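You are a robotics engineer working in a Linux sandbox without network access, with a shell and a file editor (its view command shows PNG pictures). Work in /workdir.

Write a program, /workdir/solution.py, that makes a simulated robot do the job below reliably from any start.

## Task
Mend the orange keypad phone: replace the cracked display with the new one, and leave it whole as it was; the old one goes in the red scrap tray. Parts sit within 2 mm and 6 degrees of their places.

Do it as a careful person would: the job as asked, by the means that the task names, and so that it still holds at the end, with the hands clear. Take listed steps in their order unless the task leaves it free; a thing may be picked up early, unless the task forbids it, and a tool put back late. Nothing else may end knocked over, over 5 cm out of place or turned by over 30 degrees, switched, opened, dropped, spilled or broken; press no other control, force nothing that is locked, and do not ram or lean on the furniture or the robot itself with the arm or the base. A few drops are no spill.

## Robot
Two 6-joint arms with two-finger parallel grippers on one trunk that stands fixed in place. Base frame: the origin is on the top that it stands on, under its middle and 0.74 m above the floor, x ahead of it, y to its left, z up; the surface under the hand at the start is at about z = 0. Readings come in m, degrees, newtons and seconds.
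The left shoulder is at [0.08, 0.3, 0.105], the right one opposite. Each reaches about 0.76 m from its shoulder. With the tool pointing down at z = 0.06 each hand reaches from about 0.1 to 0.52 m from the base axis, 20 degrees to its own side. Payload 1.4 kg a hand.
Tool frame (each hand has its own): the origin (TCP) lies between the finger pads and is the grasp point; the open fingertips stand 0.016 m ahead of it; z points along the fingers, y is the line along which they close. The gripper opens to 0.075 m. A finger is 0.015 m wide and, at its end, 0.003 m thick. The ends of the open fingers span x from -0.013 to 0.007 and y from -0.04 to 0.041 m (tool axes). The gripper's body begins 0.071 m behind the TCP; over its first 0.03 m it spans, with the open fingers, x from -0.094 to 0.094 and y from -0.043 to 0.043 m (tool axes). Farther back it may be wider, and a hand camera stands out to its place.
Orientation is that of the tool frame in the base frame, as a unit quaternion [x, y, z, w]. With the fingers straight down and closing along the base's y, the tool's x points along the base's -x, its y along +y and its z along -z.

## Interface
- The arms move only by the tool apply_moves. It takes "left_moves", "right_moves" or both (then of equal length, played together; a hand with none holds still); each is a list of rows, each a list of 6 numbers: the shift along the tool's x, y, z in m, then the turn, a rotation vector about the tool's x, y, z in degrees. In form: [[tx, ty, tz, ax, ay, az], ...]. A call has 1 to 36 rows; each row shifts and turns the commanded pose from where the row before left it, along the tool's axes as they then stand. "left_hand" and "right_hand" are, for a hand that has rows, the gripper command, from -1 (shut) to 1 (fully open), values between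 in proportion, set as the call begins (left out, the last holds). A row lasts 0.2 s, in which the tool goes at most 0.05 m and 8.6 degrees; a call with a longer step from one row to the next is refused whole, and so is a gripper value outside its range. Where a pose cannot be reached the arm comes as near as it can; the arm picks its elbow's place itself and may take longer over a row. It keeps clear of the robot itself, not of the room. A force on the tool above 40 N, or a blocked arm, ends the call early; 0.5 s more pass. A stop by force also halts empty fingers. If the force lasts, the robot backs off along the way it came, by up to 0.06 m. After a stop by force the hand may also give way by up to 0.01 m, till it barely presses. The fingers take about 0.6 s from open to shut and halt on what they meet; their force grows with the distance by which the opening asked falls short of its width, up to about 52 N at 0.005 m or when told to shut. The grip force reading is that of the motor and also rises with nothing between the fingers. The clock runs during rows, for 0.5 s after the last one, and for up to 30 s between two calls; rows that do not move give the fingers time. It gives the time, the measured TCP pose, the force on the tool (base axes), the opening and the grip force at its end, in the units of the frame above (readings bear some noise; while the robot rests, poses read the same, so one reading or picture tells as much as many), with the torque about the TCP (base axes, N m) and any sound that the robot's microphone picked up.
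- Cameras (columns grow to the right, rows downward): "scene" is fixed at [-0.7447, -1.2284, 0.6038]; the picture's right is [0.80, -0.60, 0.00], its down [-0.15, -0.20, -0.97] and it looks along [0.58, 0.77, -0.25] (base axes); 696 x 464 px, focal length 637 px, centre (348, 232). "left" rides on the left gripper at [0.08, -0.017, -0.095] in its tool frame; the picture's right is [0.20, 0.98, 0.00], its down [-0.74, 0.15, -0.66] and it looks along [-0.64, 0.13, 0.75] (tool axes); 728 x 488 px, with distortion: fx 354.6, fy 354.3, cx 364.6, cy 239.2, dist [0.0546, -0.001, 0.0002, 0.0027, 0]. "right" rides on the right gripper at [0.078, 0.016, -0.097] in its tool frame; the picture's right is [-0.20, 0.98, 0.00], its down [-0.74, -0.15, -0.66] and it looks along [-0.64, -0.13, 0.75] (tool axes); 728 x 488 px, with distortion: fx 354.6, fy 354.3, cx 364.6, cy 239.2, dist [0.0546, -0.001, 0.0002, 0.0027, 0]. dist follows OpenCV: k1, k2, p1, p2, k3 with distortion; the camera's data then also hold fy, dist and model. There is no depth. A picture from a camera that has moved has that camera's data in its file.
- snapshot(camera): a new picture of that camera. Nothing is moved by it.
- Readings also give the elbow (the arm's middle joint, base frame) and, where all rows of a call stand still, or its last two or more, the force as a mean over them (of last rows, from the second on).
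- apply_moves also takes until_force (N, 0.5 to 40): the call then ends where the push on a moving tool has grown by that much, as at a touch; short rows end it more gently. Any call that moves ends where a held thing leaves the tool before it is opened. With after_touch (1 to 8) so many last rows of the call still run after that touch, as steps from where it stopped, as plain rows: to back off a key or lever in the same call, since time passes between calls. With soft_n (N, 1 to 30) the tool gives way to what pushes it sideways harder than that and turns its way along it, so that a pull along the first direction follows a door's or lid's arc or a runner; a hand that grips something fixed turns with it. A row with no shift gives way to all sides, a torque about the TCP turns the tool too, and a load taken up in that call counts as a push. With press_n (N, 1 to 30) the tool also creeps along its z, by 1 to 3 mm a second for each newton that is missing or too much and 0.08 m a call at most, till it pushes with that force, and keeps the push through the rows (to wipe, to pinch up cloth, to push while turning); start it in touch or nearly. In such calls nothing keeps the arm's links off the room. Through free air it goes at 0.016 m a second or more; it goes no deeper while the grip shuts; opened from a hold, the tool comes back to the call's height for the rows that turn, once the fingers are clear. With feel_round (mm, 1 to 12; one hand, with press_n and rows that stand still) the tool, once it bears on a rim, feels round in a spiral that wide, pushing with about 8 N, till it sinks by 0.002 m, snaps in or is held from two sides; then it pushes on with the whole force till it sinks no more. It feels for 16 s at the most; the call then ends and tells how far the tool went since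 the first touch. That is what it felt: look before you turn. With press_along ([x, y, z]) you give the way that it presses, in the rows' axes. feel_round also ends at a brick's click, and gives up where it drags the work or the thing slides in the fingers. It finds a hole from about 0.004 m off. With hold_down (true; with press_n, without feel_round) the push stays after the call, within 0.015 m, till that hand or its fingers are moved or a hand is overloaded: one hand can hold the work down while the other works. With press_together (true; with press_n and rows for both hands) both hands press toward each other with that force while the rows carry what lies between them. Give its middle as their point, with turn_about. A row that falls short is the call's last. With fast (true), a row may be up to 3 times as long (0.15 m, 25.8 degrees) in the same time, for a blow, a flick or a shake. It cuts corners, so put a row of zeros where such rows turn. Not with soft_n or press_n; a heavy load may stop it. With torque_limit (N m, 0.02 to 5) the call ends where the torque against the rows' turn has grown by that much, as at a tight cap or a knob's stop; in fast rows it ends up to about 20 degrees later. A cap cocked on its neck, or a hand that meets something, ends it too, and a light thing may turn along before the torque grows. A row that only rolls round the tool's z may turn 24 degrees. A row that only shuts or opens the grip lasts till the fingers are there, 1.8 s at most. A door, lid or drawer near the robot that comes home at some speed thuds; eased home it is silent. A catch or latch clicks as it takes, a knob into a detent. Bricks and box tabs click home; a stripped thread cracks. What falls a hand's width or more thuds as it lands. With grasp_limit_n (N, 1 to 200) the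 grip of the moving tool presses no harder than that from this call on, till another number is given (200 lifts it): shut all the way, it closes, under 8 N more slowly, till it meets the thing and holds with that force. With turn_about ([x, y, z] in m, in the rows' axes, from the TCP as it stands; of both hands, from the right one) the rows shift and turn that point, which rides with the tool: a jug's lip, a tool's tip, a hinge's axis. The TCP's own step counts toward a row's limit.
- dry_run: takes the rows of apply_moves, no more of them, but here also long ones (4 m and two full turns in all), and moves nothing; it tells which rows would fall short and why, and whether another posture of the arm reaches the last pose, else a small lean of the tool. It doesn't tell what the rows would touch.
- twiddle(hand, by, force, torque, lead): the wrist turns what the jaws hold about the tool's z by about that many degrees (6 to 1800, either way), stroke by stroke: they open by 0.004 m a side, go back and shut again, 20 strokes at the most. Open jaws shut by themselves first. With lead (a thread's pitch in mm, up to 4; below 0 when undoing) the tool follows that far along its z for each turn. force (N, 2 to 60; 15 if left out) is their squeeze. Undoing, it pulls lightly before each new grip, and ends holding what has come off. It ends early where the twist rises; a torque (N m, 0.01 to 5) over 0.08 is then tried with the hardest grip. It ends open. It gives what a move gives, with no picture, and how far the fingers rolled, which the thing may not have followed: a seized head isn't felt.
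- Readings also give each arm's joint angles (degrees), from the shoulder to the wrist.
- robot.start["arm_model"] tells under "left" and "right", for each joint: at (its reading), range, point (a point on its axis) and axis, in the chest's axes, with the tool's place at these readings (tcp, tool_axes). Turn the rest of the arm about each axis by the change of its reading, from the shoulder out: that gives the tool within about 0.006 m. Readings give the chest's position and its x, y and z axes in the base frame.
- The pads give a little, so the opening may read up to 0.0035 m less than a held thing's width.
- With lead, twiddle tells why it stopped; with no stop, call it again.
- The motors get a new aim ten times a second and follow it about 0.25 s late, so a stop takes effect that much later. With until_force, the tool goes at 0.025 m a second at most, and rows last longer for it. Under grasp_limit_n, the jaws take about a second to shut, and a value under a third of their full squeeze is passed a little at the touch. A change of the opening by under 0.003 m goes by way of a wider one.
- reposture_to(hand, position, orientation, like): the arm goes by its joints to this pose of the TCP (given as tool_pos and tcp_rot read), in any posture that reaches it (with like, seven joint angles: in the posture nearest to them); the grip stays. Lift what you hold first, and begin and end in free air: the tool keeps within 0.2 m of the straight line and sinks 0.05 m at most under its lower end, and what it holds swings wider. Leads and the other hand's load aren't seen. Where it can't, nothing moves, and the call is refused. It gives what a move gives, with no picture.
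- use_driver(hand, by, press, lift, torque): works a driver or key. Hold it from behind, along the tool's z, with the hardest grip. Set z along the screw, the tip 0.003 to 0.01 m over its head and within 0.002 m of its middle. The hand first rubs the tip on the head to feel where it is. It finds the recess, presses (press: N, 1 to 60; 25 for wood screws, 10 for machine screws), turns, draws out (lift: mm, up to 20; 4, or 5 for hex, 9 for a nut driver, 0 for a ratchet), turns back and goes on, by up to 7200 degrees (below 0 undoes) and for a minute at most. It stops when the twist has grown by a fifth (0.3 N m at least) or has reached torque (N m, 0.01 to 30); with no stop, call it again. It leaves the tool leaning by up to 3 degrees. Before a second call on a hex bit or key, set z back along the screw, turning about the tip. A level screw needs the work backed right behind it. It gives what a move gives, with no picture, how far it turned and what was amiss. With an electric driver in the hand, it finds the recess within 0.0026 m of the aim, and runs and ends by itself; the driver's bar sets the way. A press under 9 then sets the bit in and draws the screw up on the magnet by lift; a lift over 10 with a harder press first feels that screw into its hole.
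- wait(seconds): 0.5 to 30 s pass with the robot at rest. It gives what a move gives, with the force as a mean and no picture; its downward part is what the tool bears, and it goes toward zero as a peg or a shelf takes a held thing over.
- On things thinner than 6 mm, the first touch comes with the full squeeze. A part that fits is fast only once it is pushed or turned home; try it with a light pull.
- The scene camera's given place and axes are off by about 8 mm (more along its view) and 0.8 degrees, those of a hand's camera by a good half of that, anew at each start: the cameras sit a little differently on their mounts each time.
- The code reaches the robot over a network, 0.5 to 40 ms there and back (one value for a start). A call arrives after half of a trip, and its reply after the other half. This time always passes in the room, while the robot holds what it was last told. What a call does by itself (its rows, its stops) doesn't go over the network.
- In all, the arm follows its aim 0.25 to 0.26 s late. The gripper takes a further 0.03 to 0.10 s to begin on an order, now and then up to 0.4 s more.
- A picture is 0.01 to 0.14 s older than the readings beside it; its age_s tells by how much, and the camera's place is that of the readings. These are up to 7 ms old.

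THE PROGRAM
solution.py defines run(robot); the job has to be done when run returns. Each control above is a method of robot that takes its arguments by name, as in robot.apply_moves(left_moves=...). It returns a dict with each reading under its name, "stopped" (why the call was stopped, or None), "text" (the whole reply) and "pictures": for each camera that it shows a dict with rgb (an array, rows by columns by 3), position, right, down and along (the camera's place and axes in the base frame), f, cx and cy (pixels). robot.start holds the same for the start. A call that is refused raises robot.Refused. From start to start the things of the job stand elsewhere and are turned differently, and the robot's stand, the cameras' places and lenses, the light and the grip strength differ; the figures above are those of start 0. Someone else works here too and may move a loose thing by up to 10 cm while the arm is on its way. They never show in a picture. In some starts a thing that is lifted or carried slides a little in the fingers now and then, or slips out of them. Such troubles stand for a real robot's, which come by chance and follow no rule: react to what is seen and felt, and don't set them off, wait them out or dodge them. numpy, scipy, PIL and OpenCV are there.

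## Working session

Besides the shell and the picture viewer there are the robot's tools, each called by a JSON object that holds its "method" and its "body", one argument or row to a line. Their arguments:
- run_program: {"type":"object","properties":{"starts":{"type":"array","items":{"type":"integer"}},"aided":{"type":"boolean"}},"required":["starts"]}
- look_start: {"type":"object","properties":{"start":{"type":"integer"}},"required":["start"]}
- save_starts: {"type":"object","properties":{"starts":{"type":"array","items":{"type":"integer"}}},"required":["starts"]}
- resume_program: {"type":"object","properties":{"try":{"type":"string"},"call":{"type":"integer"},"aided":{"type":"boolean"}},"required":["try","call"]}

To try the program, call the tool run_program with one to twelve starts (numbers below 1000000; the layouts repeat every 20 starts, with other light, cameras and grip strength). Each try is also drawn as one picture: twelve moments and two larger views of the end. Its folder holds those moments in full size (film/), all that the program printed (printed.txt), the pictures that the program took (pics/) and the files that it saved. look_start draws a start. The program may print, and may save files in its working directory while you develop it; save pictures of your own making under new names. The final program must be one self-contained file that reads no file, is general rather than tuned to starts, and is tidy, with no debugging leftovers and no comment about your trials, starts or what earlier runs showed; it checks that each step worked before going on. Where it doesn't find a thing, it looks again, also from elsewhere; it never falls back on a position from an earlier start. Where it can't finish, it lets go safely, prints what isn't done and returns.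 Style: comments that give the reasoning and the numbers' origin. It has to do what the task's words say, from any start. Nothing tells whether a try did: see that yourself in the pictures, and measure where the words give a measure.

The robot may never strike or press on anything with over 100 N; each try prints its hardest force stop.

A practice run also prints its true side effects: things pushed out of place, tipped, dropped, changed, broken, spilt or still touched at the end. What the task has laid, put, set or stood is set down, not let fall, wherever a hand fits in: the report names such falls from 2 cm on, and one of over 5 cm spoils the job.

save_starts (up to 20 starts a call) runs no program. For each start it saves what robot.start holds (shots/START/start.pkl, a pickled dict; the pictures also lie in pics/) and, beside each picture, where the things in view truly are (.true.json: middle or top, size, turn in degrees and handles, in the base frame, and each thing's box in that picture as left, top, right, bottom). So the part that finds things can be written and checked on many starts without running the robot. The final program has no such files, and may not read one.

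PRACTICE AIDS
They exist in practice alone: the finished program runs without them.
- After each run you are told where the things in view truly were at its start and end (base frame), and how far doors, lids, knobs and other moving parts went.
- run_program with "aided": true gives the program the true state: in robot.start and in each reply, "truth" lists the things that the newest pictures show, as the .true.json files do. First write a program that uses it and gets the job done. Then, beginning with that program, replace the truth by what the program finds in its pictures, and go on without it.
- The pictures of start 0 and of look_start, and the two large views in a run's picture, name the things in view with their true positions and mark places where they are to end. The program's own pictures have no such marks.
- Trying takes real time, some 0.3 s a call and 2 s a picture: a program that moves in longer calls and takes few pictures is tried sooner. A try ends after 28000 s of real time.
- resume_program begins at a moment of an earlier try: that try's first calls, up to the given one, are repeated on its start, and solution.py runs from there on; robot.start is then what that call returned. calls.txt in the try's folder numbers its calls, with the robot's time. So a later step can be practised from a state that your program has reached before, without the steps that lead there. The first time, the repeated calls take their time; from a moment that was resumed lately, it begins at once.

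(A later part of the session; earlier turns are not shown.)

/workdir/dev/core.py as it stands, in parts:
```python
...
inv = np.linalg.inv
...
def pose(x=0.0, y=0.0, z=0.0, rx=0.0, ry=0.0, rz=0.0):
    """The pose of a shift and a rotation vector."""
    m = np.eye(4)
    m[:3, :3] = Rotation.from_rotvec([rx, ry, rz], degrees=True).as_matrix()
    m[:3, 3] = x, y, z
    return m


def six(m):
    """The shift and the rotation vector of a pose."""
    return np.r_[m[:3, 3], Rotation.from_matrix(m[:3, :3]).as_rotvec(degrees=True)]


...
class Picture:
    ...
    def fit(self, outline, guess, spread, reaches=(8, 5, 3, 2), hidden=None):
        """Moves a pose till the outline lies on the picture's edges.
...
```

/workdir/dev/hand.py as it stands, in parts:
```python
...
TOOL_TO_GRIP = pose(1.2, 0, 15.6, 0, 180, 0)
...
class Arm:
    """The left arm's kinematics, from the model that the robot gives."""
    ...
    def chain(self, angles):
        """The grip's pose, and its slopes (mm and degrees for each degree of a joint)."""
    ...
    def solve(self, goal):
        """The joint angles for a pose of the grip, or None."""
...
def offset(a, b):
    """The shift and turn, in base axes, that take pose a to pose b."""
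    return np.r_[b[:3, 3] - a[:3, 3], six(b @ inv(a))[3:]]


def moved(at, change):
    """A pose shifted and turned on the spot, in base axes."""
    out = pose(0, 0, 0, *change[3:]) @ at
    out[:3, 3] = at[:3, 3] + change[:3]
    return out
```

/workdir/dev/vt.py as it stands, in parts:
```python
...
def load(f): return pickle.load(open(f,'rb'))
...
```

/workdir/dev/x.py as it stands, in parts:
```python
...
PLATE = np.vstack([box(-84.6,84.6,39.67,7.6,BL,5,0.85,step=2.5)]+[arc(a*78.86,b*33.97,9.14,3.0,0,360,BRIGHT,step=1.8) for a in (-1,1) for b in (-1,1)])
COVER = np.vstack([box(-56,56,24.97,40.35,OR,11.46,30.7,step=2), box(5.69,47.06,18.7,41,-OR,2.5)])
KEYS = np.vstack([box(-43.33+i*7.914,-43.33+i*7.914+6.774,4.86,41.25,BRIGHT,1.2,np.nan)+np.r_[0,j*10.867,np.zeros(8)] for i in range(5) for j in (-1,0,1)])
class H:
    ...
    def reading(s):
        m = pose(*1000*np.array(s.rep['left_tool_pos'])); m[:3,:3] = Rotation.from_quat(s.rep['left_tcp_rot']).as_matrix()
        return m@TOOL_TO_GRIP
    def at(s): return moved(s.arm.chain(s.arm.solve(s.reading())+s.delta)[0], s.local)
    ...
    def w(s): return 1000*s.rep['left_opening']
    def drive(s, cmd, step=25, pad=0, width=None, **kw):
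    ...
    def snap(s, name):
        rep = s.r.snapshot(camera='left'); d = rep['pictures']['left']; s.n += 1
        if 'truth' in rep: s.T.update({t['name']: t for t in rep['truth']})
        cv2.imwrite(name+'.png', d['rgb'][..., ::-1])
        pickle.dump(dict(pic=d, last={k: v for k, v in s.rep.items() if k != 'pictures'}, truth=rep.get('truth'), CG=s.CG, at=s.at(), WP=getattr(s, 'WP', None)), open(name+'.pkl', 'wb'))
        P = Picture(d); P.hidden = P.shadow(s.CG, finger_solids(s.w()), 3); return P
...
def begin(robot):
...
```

```bash
cd /workdir; ls runs/009_start2 runs/009_start2/* | head -80; cat dev/vt.py dev/mc.py dev/mont.py; cat shots/0/pics/*left*.true.json | head -c 5000
```

```text
runs/009_start2/c_a.pkl
runs/009_start2/c_a.png
runs/009_start2/c_laid.pkl
runs/009_start2/c_laid.png
runs/009_start2/c_pre.pkl
runs/009_start2/c_pre.png
runs/009_start2/calls.txt
runs/009_start2/d_a.pkl
runs/009_start2/d_a.png
runs/009_start2/d_laid.pkl
runs/009_start2/d_laid.png
runs/009_start2/d_pre.pkl
runs/009_start2/d_pre.png
runs/009_start2/film.png
runs/009_start2/fric.pk
runs/009_start2/m_a.pkl
runs/009_start2/m_a.png
runs/009_start2/m_laid.pkl
runs/009_start2/m_laid.png
runs/009_start2/m_pre.pkl
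runs/009_start2/m_pre.png
runs/009_start2/printed.txt
runs/009_start2/q0.pkl
runs/009_start2/q0.png
runs/009_start2/q1.pkl
runs/009_start2/q1.png
runs/009_start2/q3.pkl
runs/009_start2/q3.png
runs/009_start2/r_a.pkl
runs/009_start2/r_a.png
runs/009_start2/r_laid.pkl
runs/009_start2/r_laid.png
runs/009_start2/r_pre.pkl
runs/009_start2/r_pre.png
runs/009_start2/s1.pkl
runs/009_start2/s1.png
runs/009_start2/s2.pkl
runs/009_start2/s2.png
runs/009_start2/solution.py

runs/009_start2:
c_a.pkl
c_a.png
c_laid.pkl
c_laid.png
c_pre.pkl
c_pre.png
calls.txt
d_a.pkl
d_a.png
d_laid.pkl
d_laid.png
d_pre.pkl
d_pre.png
film
film.png
fric.pk
m_a.pkl
m_a.png
m_laid.pkl
m_laid.png
m_pre.pkl
m_pre.png
pics
printed.txt
q0.pkl
q0.png
q1.pkl
q1.png
q3.pkl
q3.png
r_a.pkl
r_a.png
r_laid.pkl
r_laid.png
r_pre.pkl
r_pre.png
s1.pkl
s1.png
s2.pkl
# offline tools
import numpy as np, cv2, pickle, glob, json
from scipy.spatial.transform import Rotation as Rot
from scipy.optimize import least_squares
np.set_printoptions(precision=3, suppress=True, linewidth=170)
def T(R=None, p=(0,0,0)):
    M=np.eye(4); M[:3,:3]=np.eye(3) if R is None else R; M[:3,3]=p; return M
def inv(M): return np.linalg.inv(M)
def tw(v): return T(Rot.from_rotvec(v[3:6],degrees=True).as_matrix(), v[:3])
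def vec(M): return np.r_[M[:3,3], Rot.from_matrix(M[:3,:3]).as_rotvec(degrees=True)]
def ap(M,P): return np.asarray(P,float)@M[:3,:3].T+M[:3,3]
def campose(pic):
    return T(Rot.from_matrix(np.array([pic['right'],pic['down'],pic['along']]).T).as_matrix(), np.array(pic['position'])*1000)
def proj(pic,P):
    x,y=P[...,0]/P[...,2],P[...,1]/P[...,2]
    k1,k2,p1,p2,k3=pic.get('dist',[0]*5); r=x*x+y*y; g=1+r*(k1+r*(k2+r*k3))
    return np.stack([pic['f']*(x*g+2*p1*x*y+p2*(r+2*x*x))+pic['cx'], pic.get('fy',pic['f'])*(y*g+p1*(r+2*y*y)+2*p2*x*y)+pic['cy']],-1)
def rays(pic,uv):
    K=np.array([[pic['f'],0,pic['cx']],[0,pic.get('fy',pic['f']),pic['cy']],[0,0,1]])
    n=cv2.undistortPoints(np.asarray(uv,float).reshape(-1,1,2),K,np.array(pic.get('dist',[0]*5),float)).reshape(-1,2)
    return np.c_[n,np.ones(len(n))]
def ortho(pic,CO,z,xr,yr,res=0.1,grid=10):
    xs=np.arange(xr[0],xr[1],res); ys=np.arange(yr[1],yr[0],-res)
    X,Y=np.meshgrid(xs,ys); uv=proj(pic,ap(CO,np.stack([X,Y,np.full_like(X,z)],-1))).astype(np.float32)
    o=cv2.remap(np.ascontiguousarray(pic['rgb'][...,::-1]),uv[...,0],uv[...,1],cv2.INTER_CUBIC)
    if grid:
        for x in np.arange(np.ceil(xr[0]/grid)*grid,xr[1],grid):
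            c=int(round((x-xr[0])/res)); cv2.putText(o,'%d'%x,(c+1,12),0,0.4,(0,255,255),1)
            for y in np.arange(np.ceil(yr[0]/grid)*grid,yr[1],grid):
                r=int(round((yr[1]-y)/res)); cv2.drawMarker(o,(c,r),(255,0,255),cv2.MARKER_CROSS,7)
                if x==np.ceil(xr[0]/grid)*grid: cv2.putText(o,'%d'%y,(1,r-2),0,0.4,(0,255,255),1)
    return o
def load(f): return pickle.load(open(f,'rb'))
def crop(pic,x0,x1,y0,y1,s,g=20):
    im=(255*(pic['rgb'][y0:y1,x0:x1,::-1]/255.)**0.6).astype(np.uint8)
    o=cv2.resize(im,None,fx=s,fy=s,interpolation=cv2.INTER_CUBIC)
    for x in range(-(-x0//g)*g,x1,g):
        cv2.putText(o,str(x),(int((x-x0+.5)*s),12),0,0.4,(0,255,255),1)
        for y in range(-(-y0//g)*g,y1,g):
            cv2.drawMarker(o,(int((x-x0+.5)*s),int((y-y0+.5)*s)),(255,0,255),0,5)
            if x<x0+g: cv2.putText(o,str(y),(0,int((y-y0+.5)*s)),0,0.4,(0,255,255),1)
    return o
def draw(P, items, s=2, roi=None, hidden=None, rot=True):
    im=cv2.resize((255*(P.rgb[...,::-1]/255)**0.8).astype(np.uint8),None,fx=s,fy=s,interpolation=cv2.INTER_CUBIC)
    hidden=P.hidden if hidden is None else hidden
    for it in items:
        o,at=it[:2]; h=hidden if len(it)<3 or it[2] is None else hidden|it[2]
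        pts,uv,n,c=P.edges_in_view(o,at,h)
        if len(uv)==0: continue
        off,con=P.find_edges(uv,n,c,2,h)
        for u,d,k in zip(uv,off,con):
            cv2.circle(im,tuple(((u+.5)*s*16-8).round().astype(int)),16,(0,255,0) if abs(d)<1 and k>0.06 else (0,0,255),-1,cv2.LINE_AA,4)
    if roi: im=im[int(roi[2]*s):int(roi[3]*s),int(roi[0]*s):int(roi[1]*s)]
    return cv2.rotate(im,cv2.ROTATE_180) if rot else im
def grid(ims,cols):
    h=max(i.shape[0] for i in ims); w=max(i.shape[1] for i in ims)
    ims=[cv2.copyMakeBorder(i,0,h-i.shape[0],0,w-i.shape[1],cv2.BORDER_CONSTANT) for i in ims]
    while len(ims)%cols: ims.append(np.zeros_like(ims[0]))
    return np.vstack([np.hstack(ims[r:r+cols]) for r in range(0,len(ims),cols)])
def bundle(build, params, free, obs, poses, priors, rounds=(4,3,2,2), psig=5.0, verbose=True):
    """obs: list of (Picture, fn(params,poses)->list of (outline, at[,hidden])); poses: dict name->4x4; priors: name->(pose, spread)."""
    names=list(poses); p0=dict(params)
    for reach in rounds:
        fixed=[]
        for P,fn in obs:
            fx=[]
            for it in fn(params,poses):
                o,at=it[:2]; h=P.hidden if len(it)<3 or it[2] is None else P.hidden|it[2]
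                eye=inv(at)[:3,3]-o[:,:3]; facing=eye[:,0]*o[:,4]-eye[:,1]*o[:,3]>0
                pts=o[:,:3].copy(); pts[facing,2]=o[facing,9]
                vis=P.edges_in_view(o,at,h)
                if len(vis[0])==0: fx.append(None); continue
                idx=np.nanargmin(np.nan_to_num(norm(pts[None]-vis[0][:,None],axis=2)+norm(o[None,:,6:9]-vis[3][:,None],axis=2),nan=1e9),axis=1)
                off,con=P.find_edges(*vis[1:],reach,h); k=con>0.06
                fx.append((idx[k],facing[idx[k]],(vis[1]+off[:,None]*vis[2])[k],vis[2][k],len(o)))
            fixed.append(fx)
        def unpack(v):
            q=dict(params); q.update({k:params[k]+v[i] for i,k in enumerate(free)})
            return q,{n:poses[n]@pose(*v[len(free)+6*i:len(free)+6*i+6]) for i,n in enumerate(names)}
        def res(v):
            q,ps=unpack(v); r=[]
            for (P,fn),fx in zip(obs,fixed):
                for it,f in zip(fn(q,ps),fx):
                    if f is None: continue
                    o,at=it[:2]; idx,fa,goal,n,L=f
                    assert len(o)==L
                    pts=o[idx,:3].copy(); pts[fa,2]=o[idx[fa],9]
                    r.append(((goal-P.project(carry_points(at,pts)))*n).sum(1))
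            r=np.concatenate(r)
            pr=[[(q[k]-p0[k])/psig for k in free]]+[six(inv(priors[n][0])@ps[n])/np.array(priors[n][1]) for n in priors]
            return r,np.concatenate(pr)
        v=np.zeros(len(free)+6*len(names)); r,pr=res(v)
        J=np.stack([(np.r_[res(v+e*1e-3)]-np.r_[r,pr])/1e-3 for e in np.eye(len(v))],1)
        for it in range(6):
            rr=r+J[:len(r)]@v
            w=np.r_[1/(1+(rr/(0.25*reach+0.8*(it<2)))**2)**2,np.ones(len(pr))]
            H=J.T@(J*w[:,None])+1e-6*np.eye(len(v)); v=-np.linalg.solve(H,J.T@(w*np.r_[r,pr]))
        params,poses=unpack(v); rr=r+J[:len(r)]@v
        if verbose: print('reach',reach,'n',len(rr),'median',np.median(np.abs(rr)).round(3),'in',(np.abs(rr)<1).mean().round(3))
    sd=np.sqrt(np.diag(np.linalg.inv(H)))
    if verbose: print(' '.join('%s=%.2f(%.2f)'%(k,params[k],sd[i]*0.5) for i,k in enumerate(free)))
    return params,poses
def seg(a,b,colour,n,low=None,trim=0.0):
    a,b=np.array(a,float),np.array(b,float); d=(b-a)/norm(b-a); a=a+trim*d; b=b-trim*d
    return line(a,b,colour,low,step=norm(b-a)/n)
def rbox(x0,x1,half,z,colour,nx,ny,r=1.0,low=None,sides='FLNR',na=0,yc=0):
    ends = {'F': ((x1, r - half), (x1, half - r)), 'L': ((x1 - r, half), (x0 + r, half)),'N': ((x0, half - r), (x0, r - half)), 'R': ((x0 + r, -half), (x1 - r, -half))}
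    rows=[seg((*ends[s][0],z),(*ends[s][1],z),colour,ny if s in 'FN' else nx,low) for s in sides]
    if na:
        for i,m in enumerate([(x1 - r, half - r), (x0 + r, half - r), (x0 + r, r - half), (x1 - r, r - half)]): rows.append(arc(*m,z,r,90*i,90*i+90,colour,low,np.pi/2*r/na))
    o=np.vstack(rows); o[:,1]+=yc; return o
import sys, cv2, numpy as np
exec(open('/workdir/dev/vt.py').read())
# mc.py cols scale x0 x1 y0 y1 files
cols=int(sys.argv[1]); s=float(sys.argv[2]); x0,x1,y0,y1=map(int,sys.argv[3:7]); ims=[]
for f in sys.argv[7:]:
    i=cv2.rotate(cv2.imread(f)[y0:y1,x0:x1],cv2.ROTATE_180)
    i=cv2.resize(i,None,fx=s,fy=s,interpolation=cv2.INTER_CUBIC if s>1 else cv2.INTER_AREA)
    cv2.putText(i,f.split('/')[-1][:-4],(4,14),0,0.5,(0,255,255),1); ims.append(i)
cv2.imwrite('/workdir/v/m.jpg',grid(ims,cols),[1,92])
import sys, cv2, numpy as np
out, cols, scale, rot = sys.argv[1], int(sys.argv[2]), float(sys.argv[3]), int(sys.argv[4])
ims=[]
for f in sys.argv[5:]:
    i=cv2.imread(f)
    if rot: i=cv2.rotate(i,cv2.ROTATE_180)
    i=cv2.resize(i,None,fx=scale,fy=scale,interpolation=cv2.INTER_CUBIC if scale>1 else cv2.INTER_AREA)
    cv2.putText(i,f.split('/')[-1][:-4],(4,14),0,0.5,(0,255,255),1)
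    ims.append(i)
h=max(i.shape[0] for i in ims); w=max(i.shape[1] for i in ims)
ims=[cv2.copyMakeBorder(i,0,h-i.shape[0],0,w-i.shape[1],cv2.BORDER_CONSTANT) for i in ims]
while len(ims)%cols: ims.append(np.zeros_like(ims[0]))
cv2.imwrite(out,np.vstack([np.hstack(ims[r:r+cols]) for r in range(0,len(ims),cols)]))
{"time_s": 0.0, "things": [{"name": "new display", "centre": [0.157, 0.071, 0.016], "size": [0.034, 0.042, 0.004], "yaw": -86.0, "tilt": 0, "foot_top_z": [0.014, 0.018]}, {"name": "white key mat", "centre": [0.184, 0.188, 0.038], "size": [0.036, 0.044, 0.007], "yaw": -90.0, "tilt": 0, "foot_top_z": [0.035, 0.042]}, {"name": "green keypad phone body", "centre": [0.208, 0.188, 0.031], "size": [0.046, 0.108, 0.01], "yaw": -90.0, "tilt": 0, "foot_top_z": [0.026, 0.037]}, {"name": "orange front cover", "centre": [0.208, 0.188, 0.036], "size": [0.05, 0.112, 0.01], "yaw": -90.0, "tilt": 0, "foot_top_z": [0.031, 0.041]}, {"name": "scrap tray", "top": [0.278, 0.038, 0.004], "size": [0.104, 0.084], "yaw": -90.0}, {"name": "silver shield cover", "centre": [0.279, -0.221, 0.013], "size": [0.02, 0.016, 0.003], "yaw": -90.0, "tilt": 0, "foot_top_z": [0.012, 0.015]}, {"name": "stripped grey chassis", "centre": [0.223, -0.352, 0.027], "size": [0.055, 0.115, 0.006], "yaw": -90.0, "tilt": 0, "foot_top_z": [0.024, 0.03]}, {"name": "phone rebuild leaflet", "centre": [0.477, -0.352, 0.133], "size": [0.42, 0.193, 0.265], "yaw": -90.0, "tilt": 0, "foot_top_z": [0.0, 0.265]}, {"name": "white parts board", "centre": [0.223, -0.187, 0.007], "size": [0.17, 0.17, 0.014], "yaw": -90.0, "tilt": 0, "foot_top_z": [0.0, 0.014]}, {"name": "keypad phone leaflet", "centre": [0.511, 0.15, 0.133], "size": [0.42, 0.193, 0.265], "yaw": -85.0, "tilt": 0, "foot_top_z": [0.0, 0.265], "box": [-31, 48, 469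, 504]}, {"name": "teal logic board", "centre": [0.263, -0.141, 0.016], "size": [0.049, 0.054, 0.004], "yaw": -90.0, "tilt": 0, "foot_top_z": [0.014, 0.018]}, {"name": "beige parts board", "centre": [0.208, 0.348, 0.007], "size": [0.16, 0.15, 0.014], "yaw": -90.0, "tilt": 0, "foot_top_z": [0.0, 0.014]}, {"name": "grey parts board", "centre": [0.223, -0.517, 0.009], "size": [0.17, 0.2, 0.018], "yaw": -90.0, "tilt": 0, "foot_top_z": [0.0, 0.018]}, {"name": "slim black battery", "centre": [0.147, -0.517, 0.017], "size": [0.04, 0.046, 0.006], "yaw": 0.0, "tilt": 0, "foot_top_z": [0.014, 0.02]}, {"name": "red scrap tray", "centre": [0.278, 0.038, 0.01], "size": [0.11, 0.09, 0.02], "yaw": -90.0, "tilt": 0, "foot_top_z": [0.0, 0.02]}, {"name": "black spares board", "centre": [0.157, 0.071, 0.007], "size": [0.08, 0.08, 0.014], "yaw": -86.0, "tilt": 0, "foot_top_z": [0.0, 0.014]}]}
```

View /workdir/start0/pics/000_left.png

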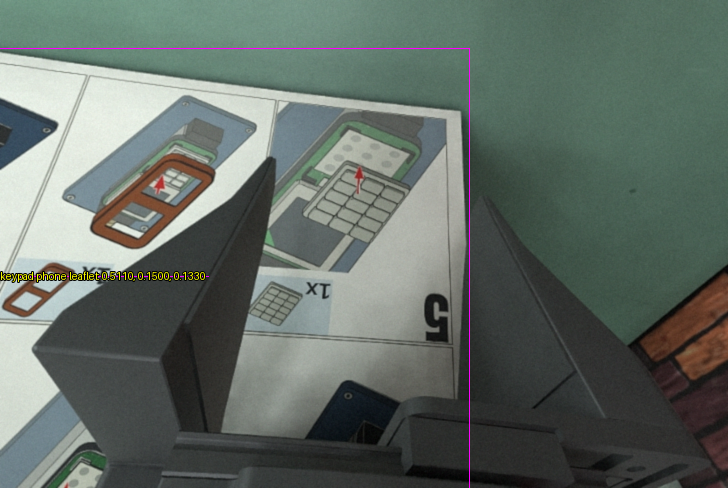

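View /workdir/start0/pics/000_scene.png

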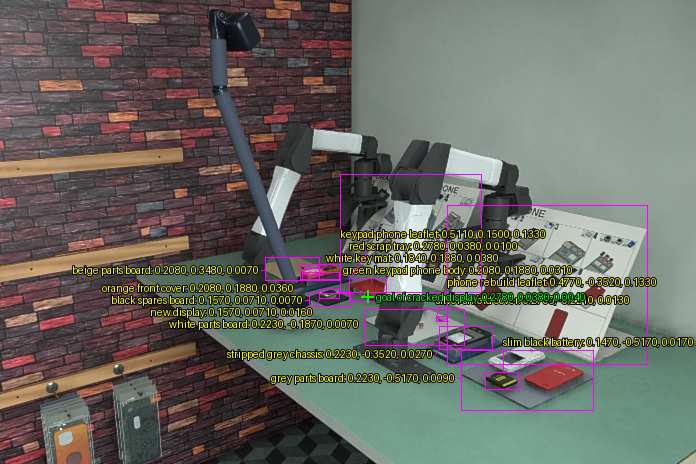

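```bash
cd /workdir; python3 dev/mc.py 3 0.75 0 728 0 488 runs/009_start2/{s1,s2,m_a,r_a,d_a,d_pre,m_pre,q0,q1}.png; cat runs/009_start2/printed.txt | cut -c1-220
```

```text
calib 0.9117647058823529
   see 0.94 501 PG [-6.65 -7.7  99.23 -1.52 -3.93 -0.64] miss [ 0.88 -6.78 -1.38 -1.06 -4.05 -0.51]
   see 0.94 514 PG [ 0.84  0.7  56.91 -0.01 -0.41 -0.05] miss [-0.28 -0.31  0.09 -0.02 -0.11 -0.18]
delta [ 0.21 -0.64 -0.21 -3.28  0.78 -0.21]
   see 0.95 481 PG [ 1.47  0.4  49.41  0.07 -0.27 -0.05] miss [ 0.38  0.35 -0.06 -0.03  0.03  0.  ]
c grip [ 0.22 -0.15 31.31 -0.17  0.08  0.16]
   ! None [('heard', 'pop')]
   ! None [('heard', 'snap')]
c (0, 0, 0) from [0.2 0.2 8.9 0. ] -> [ 0.5  0.3 -0.   0. ] F1.5 | [ 0.5  0.1 -0.1 -0.1] F4.4 | [ 0.7  0.2 -0.1  0. ] F8.5 | [ 0.5 -0.1 -0.2 -0.1] F11.0
   ! None [('heard', 'pop')]
   ! None [('heard', 'snap')]
c (1, 0, 0) from [ 0.9  0.2  9.4 -0.1] -> [ 0.4  0.2  0.1 -0.1] F-0.5 | [ 0.6  0.4 -0.3  0. ] F5.4 | [ 0.7  0.3 -0.3 -0. ] F8.1 | [ 0.7  0.3 -0.4 -0. ] F11.4
   ! None [('heard', 'pop')]
   ! None [('heard', 'snap')]
c (-1, 0, 0) from [-1.3 -0.2  9.1 -0. ] -> [-0.1  0.   1.   0. ] F1.6 | [ 0.3 -0.5  0.1  0. ] F5.0 | [ 0.5 -0.4 -0.1  0. ] F7.9 | [ 0.5 -0.4 -0.3 -0.1] F10.7
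   ! None [('heard', 'pop')]
   ! None [('heard', 'snap')]
c (0, 1, 0) from [-0.3  1.2  8.9 -0.1] -> [ 1.   1.   0.8 -0. ] F1.5 | [ 0.9  0.3 -0.1 -0.1] F3.3 | [ 1.   0.5 -0.2  0. ] F8.2 | [ 1.1  0.4 -0.3  0. ] F12.1
   ! None [('heard', 'pop')]
c (2, 0, 0) from [ 2.   0.1  9.1 -0.1] -> [ 3.2 -0.4  2.5 -0.1] F3.1 | [ 3.1 -0.4  2.4 -0.1] F5.5 | [ 2.8 -0.8  0.8 -0. ] F7.8 | [ 2.9 -0.6  0.6 -0. ] F11.3
   see 0.91 278 PG [-23.82   3.78  47.86  -0.22  -0.11   0.06] miss [ 0.04  0.01  0.33 -0.19 -0.09  0.23]
m grip [-23.95   0.48  35.25   0.07   0.25   0.06]
m (0, 0, 0) from [-0.3 -0.1  3.9 -0.2] -> [-0.2  0.2  1.2 -0.1] F2.0 | [0.1 0.2 1.  0. ] F4.4
m (1, 0, 0) from [ 1.   0.4  3.9 -0. ] -> [ 2.2  0.5  1.3 -0. ] F4.0 | [ 2.3  0.4  1.2 -0. ] F7.2
m (-1, 0, 0) from [-0.7  0.3  3.5 -0. ] -> [ 1.  -1.4  1.3 -0. ] F4.0 | [ 1.1 -1.3  1.2 -0. ] F5.9
m (0, 1, 0) from [ 0.4  0.4  4.2 -0. ] -> [0.8 0.7 1.3 0.1] F3.1 | [ 0.6  0.2  1.1 -0. ] F3.3
m (2, 0, 0) from [ 2.3  0.4  4.5 -0. ] -> [ 2.5 -0.5  1.5 -0. ] F1.3 | [ 2.6 -0.7  1.4 -0. ] F3.8
m (0, -2, 0) from [ 0.1 -1.8  4.3 -0.1] -> [ 0.7 -2.2  1.4 -0.1] F4.1 | [ 0.8 -2.1  1.4 -0. ] F5.4
m (0, 0, 2) from [-0.5 -0.4  3.6  1.9] -> [ 1.6 -1.2  1.5  2. ] F3.1 | [ 1.6 -1.4  1.4  2. ] F5.1
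   see 0.92 302 PG [21.71  3.36 45.92  0.24  0.44  0.06] miss [ 0.17  0.67 -0.29  0.22  0.27  0.  ]
r grip [24.24  0.15 35.41  0.21  0.11  0.18]
   ! None [('heard', 'pop')]
   ! None [('heard', 'snap')]
r (0, 0, 0) from [-0.1 -0.1  5.9 -0.1] -> [ 0.6  0.1 -0.3 -0. ] F1.6 | [ 0.8  0.1 -0.4 -0. ] F3.4 | [ 0.7 -0.1 -0.5 -0. ] F5.2
   ! None [('heard', 'pop')]
   ! None [('heard', 'snap')]
r (1, 0, 0) from [ 0.7 -0.3  5.7 -0. ] -> [ 0.5  0.4  0.  -0. ] F1.2 | [ 0.7  0.3 -0.   0. ] F5.0 | [ 0.8  0.4 -0.1  0. ] F6.5
   ! None [('heard', 'pop')]
   ! None [('heard', 'snap')]
r (-1, 0, 0) from [-0.5 -0.6  6.1 -0.1] -> [ 0.1 -0.5  0.6 -0.1] F0.7 | [ 0.4 -0.4 -0.1 -0.1] F3.0 | [ 0.7 -0.  -0.3 -0.2] F4.0
   ! None [('heard', 'pop')]
   ! None [('heard', 'snap')]
r (0, 1, 0) from [-0.3  1.2  6.  -0.1] -> [0.7 0.8 1.3 0. ] F2.6 | [ 0.6  0.1 -0.3 -0. ] F4.0 | [ 0.6 -0.1 -0.3 -0. ] F5.3
   ! None [('heard', 'pop')]
   ! None [('heard', 'snap')]
r (2, 0, 0) from [ 2.3 -0.2  6.1 -0.1] -> [ 1.5  0.3  3.7 -0. ] F4.4 | [ 1.  -0.1  3.3 -0.1] F6.6 | [ 1.   0.4 -0.  -0. ] F5.6
   ! None [('heard', 'pop')]
r (0, -2, 0) from [ 0.1 -2.3  6.  -0.1] -> [ 1.2 -2.6  3.8 -0.1] F4.1 | [ 1.2 -2.6  3.5 -0. ] F6.9 | [ 1.1 -2.5  3.4 -0. ] F8.7
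r (0, 0, 2) from [-0.1  0.2  5.9  1.8] -> [ 0.5 -0.6  1.5  1.8] F1.6 | [ 0.5 -0.7  1.2  1.8] F3.1 | [ 0.3 -0.9  1.   1.8] F5.7
   see 0.96 298 PG [23.    5.05 47.01 -0.03  0.28 -0.04] miss [ 0.04  0.12 -0.06 -0.08 -0.04  0.01]
d grip [23.7  -0.19 35.34  0.02  0.07 -0.04]
d (0, 0, 0) from [-0.6  0.3  3.7 -0. ] -> [ 1.3 -0.7  1.6 -0. ] F0.9 | [ 1.3 -0.6  1.3  0.1] F4.3
d (1, 0, 0) from [ 1.4 -0.2  3.1 -0. ] -> [ 1.5  0.2  1.6 -0. ] F3.8 | [1.8 0.3 1.5 0.1] F5.5
d (-1, 0, 0) from [-0.4 -0.7  3.4  0. ] -> [ 1.3 -1.8  1.6  0. ] F3.6 | [ 1.5 -1.6  1.5  0.1] F4.8
d (0, 1, 0) from [ 1.4  0.3  4.2 -0. ] -> [ 0.8  0.4  0.8 -0. ] F1.6 | [ 0.8  0.6 -0.1  0.1] F4.9
d (2, 0, 0) from [ 2.6 -0.3  4.  -0. ] -> [ 1.7 -0.6  1.8 -0. ] F3.1 | [ 1.8 -0.5  1.7 -0. ] F5.8
d (0, -2, 0) from [-0.3 -2.2  4.  -0. ] -> [ 1.6 -2.9  1.7 -0. ] F4.4 | [ 1.8 -2.7  1.6  0. ] F5.7
d (0, 0, 2) from [0.6 0.3 4.4 2. ] -> [0.7 0.1 1.7 2. ] F3.5 | [ 0.7 -0.2  1.6  2. ] F6.1
skip q 2 [299.2  384.32  78.34] [-34.9   22.6   93.86  84.46  75.98  32.38]
```

View /workdir/v/m.jpg

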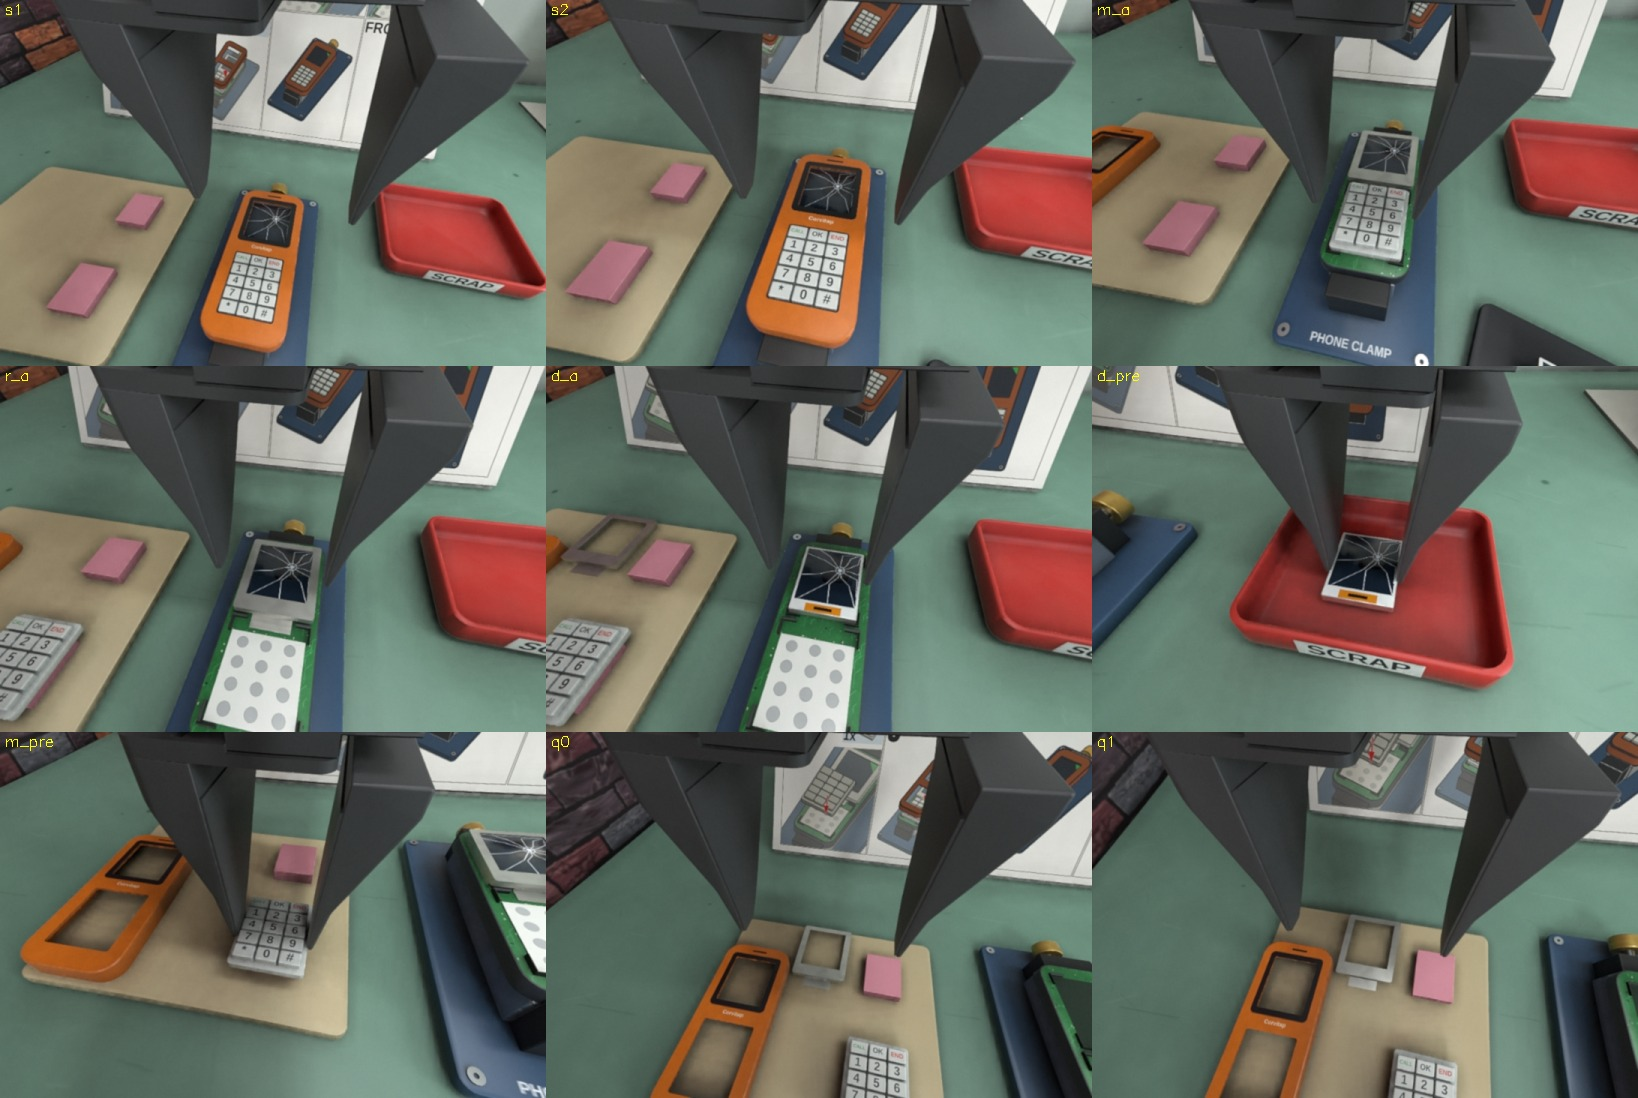

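```bash
cd /workdir; python3 - <<'E'
import pickle
d=pickle.load(open('runs/009_start2/d_a.pkl','rb'))['last']
for k,v in d.items():
    if k!='truth': print(k, str(v)[:900])
E
cat > dev/e1.py <<'E'
def run(robot):
    h = H(robot); A = h.arm
    h.drive(pose(260,230,60), pad=2); q0 = A.solve(h.cmd); log = []
    def dq(q, n=1, **kw):
        h.drive(A.chain(q)[0], **kw); log.append((q-q0, A.solve(h.reading())-q0, offset(A.chain(q0)[0], h.reading()), h.rep['left_wrist_force'])); return log[-1]
    def rows(qs):
        way = [h.cmd]+[A.chain(q)[0] for q in qs]; h.cmd = way[-1]; way = [w@inv(TOOL_TO_GRIP) for w in way]
        h.rep = robot.apply_moves(left_moves=[[float(v) for v in six(inv(a)@b)*[.001,.001,.001,1,1,1]] for a, b in zip(way, way[1:])])
    print('ramp')
    for a in list(np.arange(0.1,1.21,0.1))+list(np.arange(1.1,-0.61,-0.1)):
        l = dq(q0+a); print('%.1f' % a, l[1], l[0]-l[1])
    rng = np.random.default_rng(0)
    for hold, amp in ((1,1.0),(2,0.8),(3,0.8)):
        print('dither', hold, amp)
        for k in range(6):
            dq(q0+rng.uniform(-1,1,6)); n = 34//hold
            rows([q0+(-1)**(i//hold)*amp*(1-0.85*(i//hold)/n) for i in range(n*hold)]+[q0]); l = dq(q0); print(l[1], l[2], l[3])
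E
cat dev/core.py dev/hand.py dev/x.py dev/e1.py > solution.py
```

```text
stopped None
text time_s: 290.9
left_tool_pos: [0.2812, 0.1979, 0.065]
left_tcp_rot: [-0.004, 0.999, 0.007, -0.038]
left_wrist_force: [0.0, -0.1, 0.6]
left_mean force: [-2.39, 0.85, -0.66]
left_moment: [-0.01, 0.02, 0.0]
left_opening: 0.0456
left_grip_force: 0.1
left_joint angles: [20.5, 8.3, 0.0, 110.4, 65.6, 89.2, 21.0]
left_elbow: [0.1141, 0.2799, 0.3659]
right_tool_pos: [0.3972, -0.2974, 0.121]
right_tcp_rot: [0.005, 1.0, 0.001, -0.015]
right_wrist_force: [0.8, 0.2, -0.3]
right_mean force: [0.14, -0.28, 0.09]
right_moment: [-0.01, 0.06, 0.01]
right_opening: 0.0749
right_grip_force: 0.0
right_joint angles: [0.3, 26.3, 0.0, 73.3, 82.1, 89.9, 0.9]
right_elbow: [0.1969, -0.2989, 0.342]
left joints allow a turn about the tool's z of: [150.0, -100.0]
chest position: [-0.0, -0.0002, 0.1049]
chest axes: [[1.0, 0.0, 0.0], [0.0, 1.0, 0.0], [0.0, 0.0, 1.0]]
time_s 290.9
left_tool_pos [0.2812, 0.1979, 0.065]
left_tcp_rot [-0.004, 0.999, 0.007, -0.038]
left_wrist_force [0.0, -0.1, 0.6]
left_mean force [-2.39, 0.85, -0.66]
left_moment [-0.01, 0.02, 0.0]
left_opening 0.0456
left_grip_force 0.1
left_joint angles [20.5, 8.3, 0.0, 110.4, 65.6, 89.2, 21.0]
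left_elbow [0.1141, 0.2799, 0.3659]
right_tool_pos [0.3972, -0.2974, 0.121]
right_tcp_rot [0.005, 1.0, 0.001, -0.015]
right_wrist_force [0.8, 0.2, -0.3]
right_mean force [0.14, -0.28, 0.09]
right_moment [-0.01, 0.06, 0.01]
right_opening 0.0749
right_grip_force 0.0
right_joint angles [0.3, 26.3, 0.0, 73.3, 82.1, 89.9, 0.9]
right_elbow [0.1969, -0.2989, 0.342]
left joints allow a turn about the tool's z of [150.0, -100.0]
chest position [-0.0, -0.0002, 0.1049]
chest axes [[1.0, 0.0, 0.0], [0.0, 1.0, 0.0], [0.0, 0.0, 1.0]]
```

{"method": "run_program", "body": {
  "starts": [2],
  "aided": true
}}

```text
start 2: the program ran to its end; ended at 187 s after 85 calls; force stops 0; side effects: none; picture: runs/010_start2/film.png
truly, at the start (base frame, m): new display middle [0.165, 0.096, 0.016], turned -107.0 degrees; white key mat middle [0.234, 0.188, 0.038], turned -90.0 degrees; green keypad phone body middle [0.258, 0.188, 0.031], turned -90.0 degrees; orange front cover middle [0.258, 0.188, 0.036], turned -90.0 degrees; cracked display middle [0.282, 0.188, 0.036], turned -90.0 degrees; scrap tray top [0.328, 0.038, 0.004], turned -90.0 degrees; phone rebuild leaflet middle [0.527, -0.352, 0.133], turned -90.0 degrees; keypad phone leaflet middle [0.538, 0.23, 0.133], turned -90.0 degrees; stripped grey chassis middle [0.273, -0.352, 0.027], turned -90.0 degrees; beige parts board middle [0.258, 0.348, 0.007], turned -90.0 degrees; teal logic board middle [0.313, -0.141, 0.016], turned -90.0 degrees; white parts board middle [0.273, -0.187, 0.007], turned -90.0 degrees; square camera module middle [0.259, -0.179, 0.018], turned -90.0 degrees; blue earphone socket middle [0.259, -0.131, 0.017], turned -90.0 degrees; green port board middle [0.213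, -0.145, 0.016], turned -90.0 degrees; grey parts board middle [0.273, -0.517, 0.009], turned -90.0 degrees
truly, at the end (base frame, m): new display middle [0.165, 0.096, 0.016], turned -107.0 degrees; white key mat middle [0.234, 0.188, 0.038], turned -90.0 degrees; green keypad phone body middle [0.258, 0.188, 0.031], turned -90.0 degrees; orange front cover middle [0.258, 0.188, 0.036], turned -90.0 degrees; cracked display middle [0.282, 0.188, 0.036], turned -90.0 degrees; scrap tray top [0.328, 0.038, 0.004], turned -90.0 degrees; phone rebuild leaflet middle [0.527, -0.352, 0.133], turned -90.0 degrees; beige parts board middle [0.258, 0.348, 0.007], turned -90.0 degrees; stripped grey chassis middle [0.273, -0.352, 0.027], turned -90.0 degrees; black spares board middle [0.165, 0.096, 0.007], turned -107.0 degrees; teal logic board middle [0.313, -0.141, 0.016], turned -90.0 degrees; white parts board middle [0.273, -0.187, 0.007], turned -90.0 degrees; square camera module middle [0.259, -0.179, 0.018], turned -90.0 degrees; red scrap tray middle [0.328, 0.038, 0.01], turned -90.0 degrees; blue earphone socket middle [0.259, -0.131, 0.017], turned -90.0 degrees; green port board middle [0.213, -0.145, 0.016], turned -90.0 degrees
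4 0.55 0.16 0.48 0.37 0.52] [-0.44 -0.25  0.14 -0.18 -0.07 -0.22]
0.2 [0.42 0.42 0.19 0.32 0.33 0.31] [-0.22 -0.22  0.01 -0.12 -0.13 -0.11]
0.1 [0.35 0.36 0.21 0.15 0.39 0.35] [-0.25 -0.26 -0.11 -0.05 -0.29 -0.25]
-0.0 [ 0.54  0.39 -0.19  0.15  0.38  0.42] [-0.54 -0.39  0.19 -0.15 -0.38 -0.42]
-0.1 [-0.07  0.22 -0.26  0.18  0.08 -0.07] [-0.03 -0.32  0.16 -0.28 -0.18 -0.03]
-0.2 [-0.17  0.08 -0.24  0.16  0.   -0.17] [-0.03 -0.28  0.04 -0.36 -0.2  -0.03]
-0.3 [-0.13 -0.04 -0.25  0.05 -0.05 -0.13] [-0.17 -0.26 -0.05 -0.35 -0.25 -0.17]
-0.4 [-0.16 -0.45 -0.24 -0.32 -0.19 -0.16] [-0.24  0.05 -0.16 -0.08 -0.21 -0.24]
-0.5 [-0.3  -0.3  -0.34 -0.37 -0.19 -0.29] [-0.2  -0.2  -0.16 -0.13 -0.31 -0.21]
-0.6 [-0.39 -0.3  -0.37 -0.39 -0.42 -0.38] [-0.21 -0.3  -0.23 -0.21 -0.18 -0.22]
dither 1 1.0
[ 0.07  0.01 -0.12  0.15  0.11  0.19] [-0.   -0.07  0.5   0.11  0.    0.11] [0.6, 0.6, 1.1]
[-0.08 -0.02 -0.12  0.03  0.03 -0.2 ] [ 0.63  0.4   0.5  -0.   -0.11 -0.11] [0.4, 0.1, -0.1]
[ 0.28  0.16 -0.15  0.17  0.19  0.17] [-0.23 -0.54  0.1   0.23  0.11 -0.11] [-1.0, 0.6, -0.3]
[-0.01 -0.02 -0.19  0.21 -0.   -0.01] [ 0.1 -0.   0.9 -0.   0.  -0. ] [-0.4, -0.6, 0.0]
[ 0.04  0.62 -0.58  0.32  0.02 -0.07] [ 1.11 -0.37  0.21  0.11  0.34 -0.11] [-0.3, 0.2, -0.5]
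[ 0.23  0.46 -0.53  0.22  0.08  0.11] [ 1.27 -1.07  0.5   0.11  0.11 -0.11] [0.2, -0.2, -0.5]
dither 2 0.8
[ 0.41  0.38 -0.6   0.54  0.27  0.18] [ 0.24 -0.9   1.21  0.34  0.23 -0.23] [0.7, -0.7, -0.1]
[ 0.23  0.46 -0.49  0.43  0.13  0.12] [ 0.21 -0.64  0.51  0.23  0.34 -0.11] [-0.6, -0.5, -0.3]
[ 0.17  0.52 -0.46  0.41 -0.02 -0.06] [-0.02 -0.66  0.21  0.11  0.46 -0.23] [-0.3, 1.2, -0.4]
[ 0.15  0.54 -0.57  0.39  0.02 -0.2 ] [ 0.71 -0.56  0.51  0.11  0.34 -0.34] [0.3, -0.4, -0.4]
[ 0.36  0.44 -0.59  0.58  0.23  0.36] [ 0.01 -0.91  1.01  0.34  0.34 -0.  ] [0.5, 0.0, 0.4]
[ 0.28  0.56 -0.49  0.44  0.09 -0.06] [-0.02 -0.73  0.21  0.23  0.46 -0.34] [-0.9, 0.6, 0.1]
dither 3 0.8
[ 0.21  0.4  -0.46  0.56  0.09  0.1 ] [-0.52 -0.44  0.71  0.23  0.46 -0.11] [-1.0, 0.9, -0.2]
[ 0.08  0.44 -0.55  0.47  0.02 -0.15] [ 0.41 -0.26  0.81  0.11  0.34 -0.23] [-0.1, 0.1, 0.0]
[ 0.31  0.27 -0.38  0.54  0.24 -0.03] [-0.69 -0.2   0.81  0.34  0.34 -0.34] [-0.6, -0.5, -0.5]
[ 0.2   0.6  -0.63  0.39  0.02 -0.03] [ 0.91 -0.96  0.51  0.11  0.34 -0.23] [-0.1, -0.2, 0.4]
[ 0.29  0.19 -0.35  0.44  0.16 -0.17] [-0.46 -0.33  0.91  0.23  0.23 -0.46] [-0.3, -0.6, -0.2]
[ 0.05  0.53 -0.4   0.26  0.13 -0.29] [ 0.61  0.27 -0.19  0.23  0.34 -0.34] [0.5, 0.6, 1.3]
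```

```bash
cd /workdir; head -34 runs/010_start2/printed.txt; python3 - <<'E'
import pickle
d=pickle.load(open('shots/2/start.pkl','rb'))
print(d.keys()); print(d['arm_model']['left']); print({k:v for k,v in d['pictures']['left'].items() if k!='rgb'})
E
```

```text
ramp
0.1 [-0.2   0.2  -0.04  0.22 -0.34 -0.43] [ 0.3  -0.1   0.14 -0.12  0.44  0.53]
0.2 [ 0.22  0.12  0.11  0.27  0.09 -0.01] [-0.02  0.08  0.09 -0.07  0.11  0.21]
0.3 [0.29 0.2  0.26 0.4  0.11 0.07] [ 0.01  0.1   0.04 -0.1   0.19  0.23]
0.4 [0.53 0.24 0.3  0.35 0.57 0.54] [-0.13  0.16  0.1   0.05 -0.17 -0.14]
0.5 [0.49 0.17 0.43 0.36 0.43 0.49] [0.01 0.33 0.07 0.14 0.07 0.01]
0.6 [0.7  0.52 0.43 0.78 0.56 0.59] [-0.1   0.08  0.17 -0.18  0.04  0.01]
0.7 [0.6  0.55 0.46 0.93 0.5  0.72] [ 0.1   0.15  0.24 -0.23  0.2  -0.02]
0.8 [0.63 0.53 0.87 0.94 0.62 0.64] [ 0.17  0.27 -0.07 -0.14  0.18  0.16]
0.9 [0.88 0.77 0.9  0.99 0.87 0.9 ] [ 0.02  0.13 -0.   -0.09  0.03 -0.  ]
1.0 [0.81 1.   0.94 1.1  1.   0.83] [ 0.19 -0.    0.06 -0.1   0.    0.17]
1.1 [0.93 1.04 0.96 1.16 0.96 0.95] [ 0.17  0.06  0.14 -0.06  0.14  0.15]
1.2 [0.95 1.1  1.03 1.37 0.86 0.97] [ 0.25  0.1   0.17 -0.17  0.34  0.23]
1.1 [1.09 1.08 0.84 1.61 0.96 1.12] [ 0.01  0.02  0.26 -0.51  0.14 -0.02]
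1.0 [0.95 1.04 0.91 1.21 0.96 0.97] [ 0.05 -0.04  0.09 -0.21  0.04  0.03]
0.9 [1.05 1.12 0.81 1.34 0.92 0.96] [-0.15 -0.22  0.09 -0.44 -0.02 -0.06]
0.8 [0.82 1.03 0.73 1.26 0.88 0.96] [-0.02 -0.23  0.07 -0.46 -0.08 -0.16]
0.7 [1.09 0.59 0.78 0.92 0.86 0.99] [-0.39  0.11 -0.08 -0.22 -0.16 -0.29]
0.6 [0.81 0.71 0.53 0.91 0.79 0.71] [-0.21 -0.11  0.07 -0.31 -0.19 -0.11]
0.5 [0.89 0.67 0.57 0.81 0.82 0.79] [-0.39 -0.17 -0.07 -0.31 -0.32 -0.29]
0.4 [0.61 0.32 0.56 0.44 0.44 0.5 ] [-0.21  0.08 -0.16 -0.04 -0.04 -0.1 ]
0.3 [0.74 0.55 0.16 0.48 0.37 0.52] [-0.44 -0.25  0.14 -0.18 -0.07 -0.22]
0.2 [0.42 0.42 0.19 0.32 0.33 0.31] [-0.22 -0.22  0.01 -0.12 -0.13 -0.11]
0.1 [0.35 0.36 0.21 0.15 0.39 0.35] [-0.25 -0.26 -0.11 -0.05 -0.29 -0.25]
-0.0 [ 0.54  0.39 -0.19  0.15  0.38  0.42] [-0.54 -0.39  0.19 -0.15 -0.38 -0.42]
-0.1 [-0.07  0.22 -0.26  0.18  0.08 -0.07] [-0.03 -0.32  0.16 -0.28 -0.18 -0.03]
-0.2 [-0.17  0.08 -0.24  0.16  0.   -0.17] [-0.03 -0.28  0.04 -0.36 -0.2  -0.03]
-0.3 [-0.13 -0.04 -0.25  0.05 -0.05 -0.13] [-0.17 -0.26 -0.05 -0.35 -0.25 -0.17]
-0.4 [-0.16 -0.45 -0.24 -0.32 -0.19 -0.16] [-0.24  0.05 -0.16 -0.08 -0.21 -0.24]
-0.5 [-0.3  -0.3  -0.34 -0.37 -0.19 -0.29] [-0.2  -0.2  -0.16 -0.13 -0.31 -0.21]
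-0.6 [-0.39 -0.3  -0.37 -0.39 -0.42 -0.38] [-0.21 -0.3  -0.23 -0.21 -0.18 -0.22]
dither 1 1.0
[ 0.07  0.01 -0.12  0.15  0.11  0.19] [-0.   -0.07  0.5   0.11  0.    0.11] [0.6, 0.6, 1.1]
[-0.08 -0.02 -0.12  0.03  0.03 -0.2 ] [ 0.63  0.4   0.5  -0.   -0.11 -0.11] [0.4, 0.1, -0.1]
dict_keys(['stopped', 'text', 'time_s', 'left_tool_pos', 'left_tcp_rot', 'left_wrist_force', 'left_moment', 'left_opening', 'left_grip_force', 'left_joint angles', 'left_elbow', 'right_tool_pos', 'right_tcp_rot', 'right_wrist_force', 'right_moment', 'right_opening', 'right_grip_force', 'right_joint angles', 'right_elbow', 'chest position', 'chest axes', 'pictures', 'arm_model'])
{'at': [0.39, 25.75, 0.0, 74.55, 80.55, 89.83, 0.41], 'range': [[-148.0, 173.0], [-88.0, 118.0], [0.0, 0.0], [2.0, 175.0], [-88.0, 88.0], [2.0, 178.0], [-118.0, 118.0]], 'point': [[0.06, 0.3, -0.0409], [0.08, 0.2998, 0.0], [0.08, 0.2998, 0.0], [0.1947, 0.2991, 0.2378], [0.4465, 0.2973, 0.2531], [0.4849, 0.2971, 0.1785], [0.4448, 0.2973, 0.1438]], 'axis': [[0.0, 0.0, -1.0], [0.0068, 1.0, 0.0], [0.0, 0.0, 0.0], [0.0068, 1.0, 0.0], [0.0068, 1.0, 0.0], [0.9999, -0.0068, -0.0148], [0.0148, 0.0029, 0.9999]], 'slides': [False, False, False, False, False, False, False], 'tcp': [0.3989, 0.2969, 0.0134], 'tool_axes': [[-0.9999, -0.0004, 0.0148], [-0.0004, 1.0, -0.0029], [-0.0148, -0.0029, -0.9999]]}
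{'position': array([0.3222, 0.2804, 0.2155]), 'right': array([-2.020e-01,  9.794e-01, -6.000e-04]), 'down': array([0.7471, 0.1545, 0.6465]), 'along': array([ 0.6333,  0.1302, -0.7629]), 'f': 354.6, 'cx': 364.6, 'cy': 239.2, 'fy': 354.3, 'dist': array([ 0.0546, -0.001 ,  0.0002,  0.0027,  0.    ]), 'model': 'radial', 'age_s': 0.035}
```

```bash
cd /workdir; cat > dev/e1.py <<'E'
def run(robot):
    h = begin(robot); A = h.arm; ALL = np.vstack([PLATE, COVER, KEYS]); c0 = h.cmd; r0 = h.reading(); g0 = None
    j0 = np.array(h.rep['left_joint angles'])[Arm.JOINTS]; q0 = A.solve(c0)
    for ch in [(0,0,0)]*3+[(0.3*i,0,0) for i in range(1,9)]+[(2.4,0.3*i,0) for i in range(1,9)]+[(2.4,2.4,-0.4*i) for i in range(1,9)]:
        h.drive(moved(c0, np.r_[ch,0,0,0])); P = h.snap('t')
        PG = inv(P.fit(ALL, h.CG@inv(h.at())@h.WP, (3,3,3,2,2,2), (4,3,2))[0])@h.CG
        if g0 is None: g0 = PG
        j = np.array(h.rep['left_joint angles'])[Arm.JOINTS]
        print(np.array(ch), 'read', offset(r0, h.reading())[:3], 'seen', offset(g0, PG), 'dj', (j-j0), 'lagj', A.solve(h.cmd)-j)
E
cat dev/core.py dev/hand.py dev/x.py dev/e1.py > solution.py
```

```text
(no output)
```

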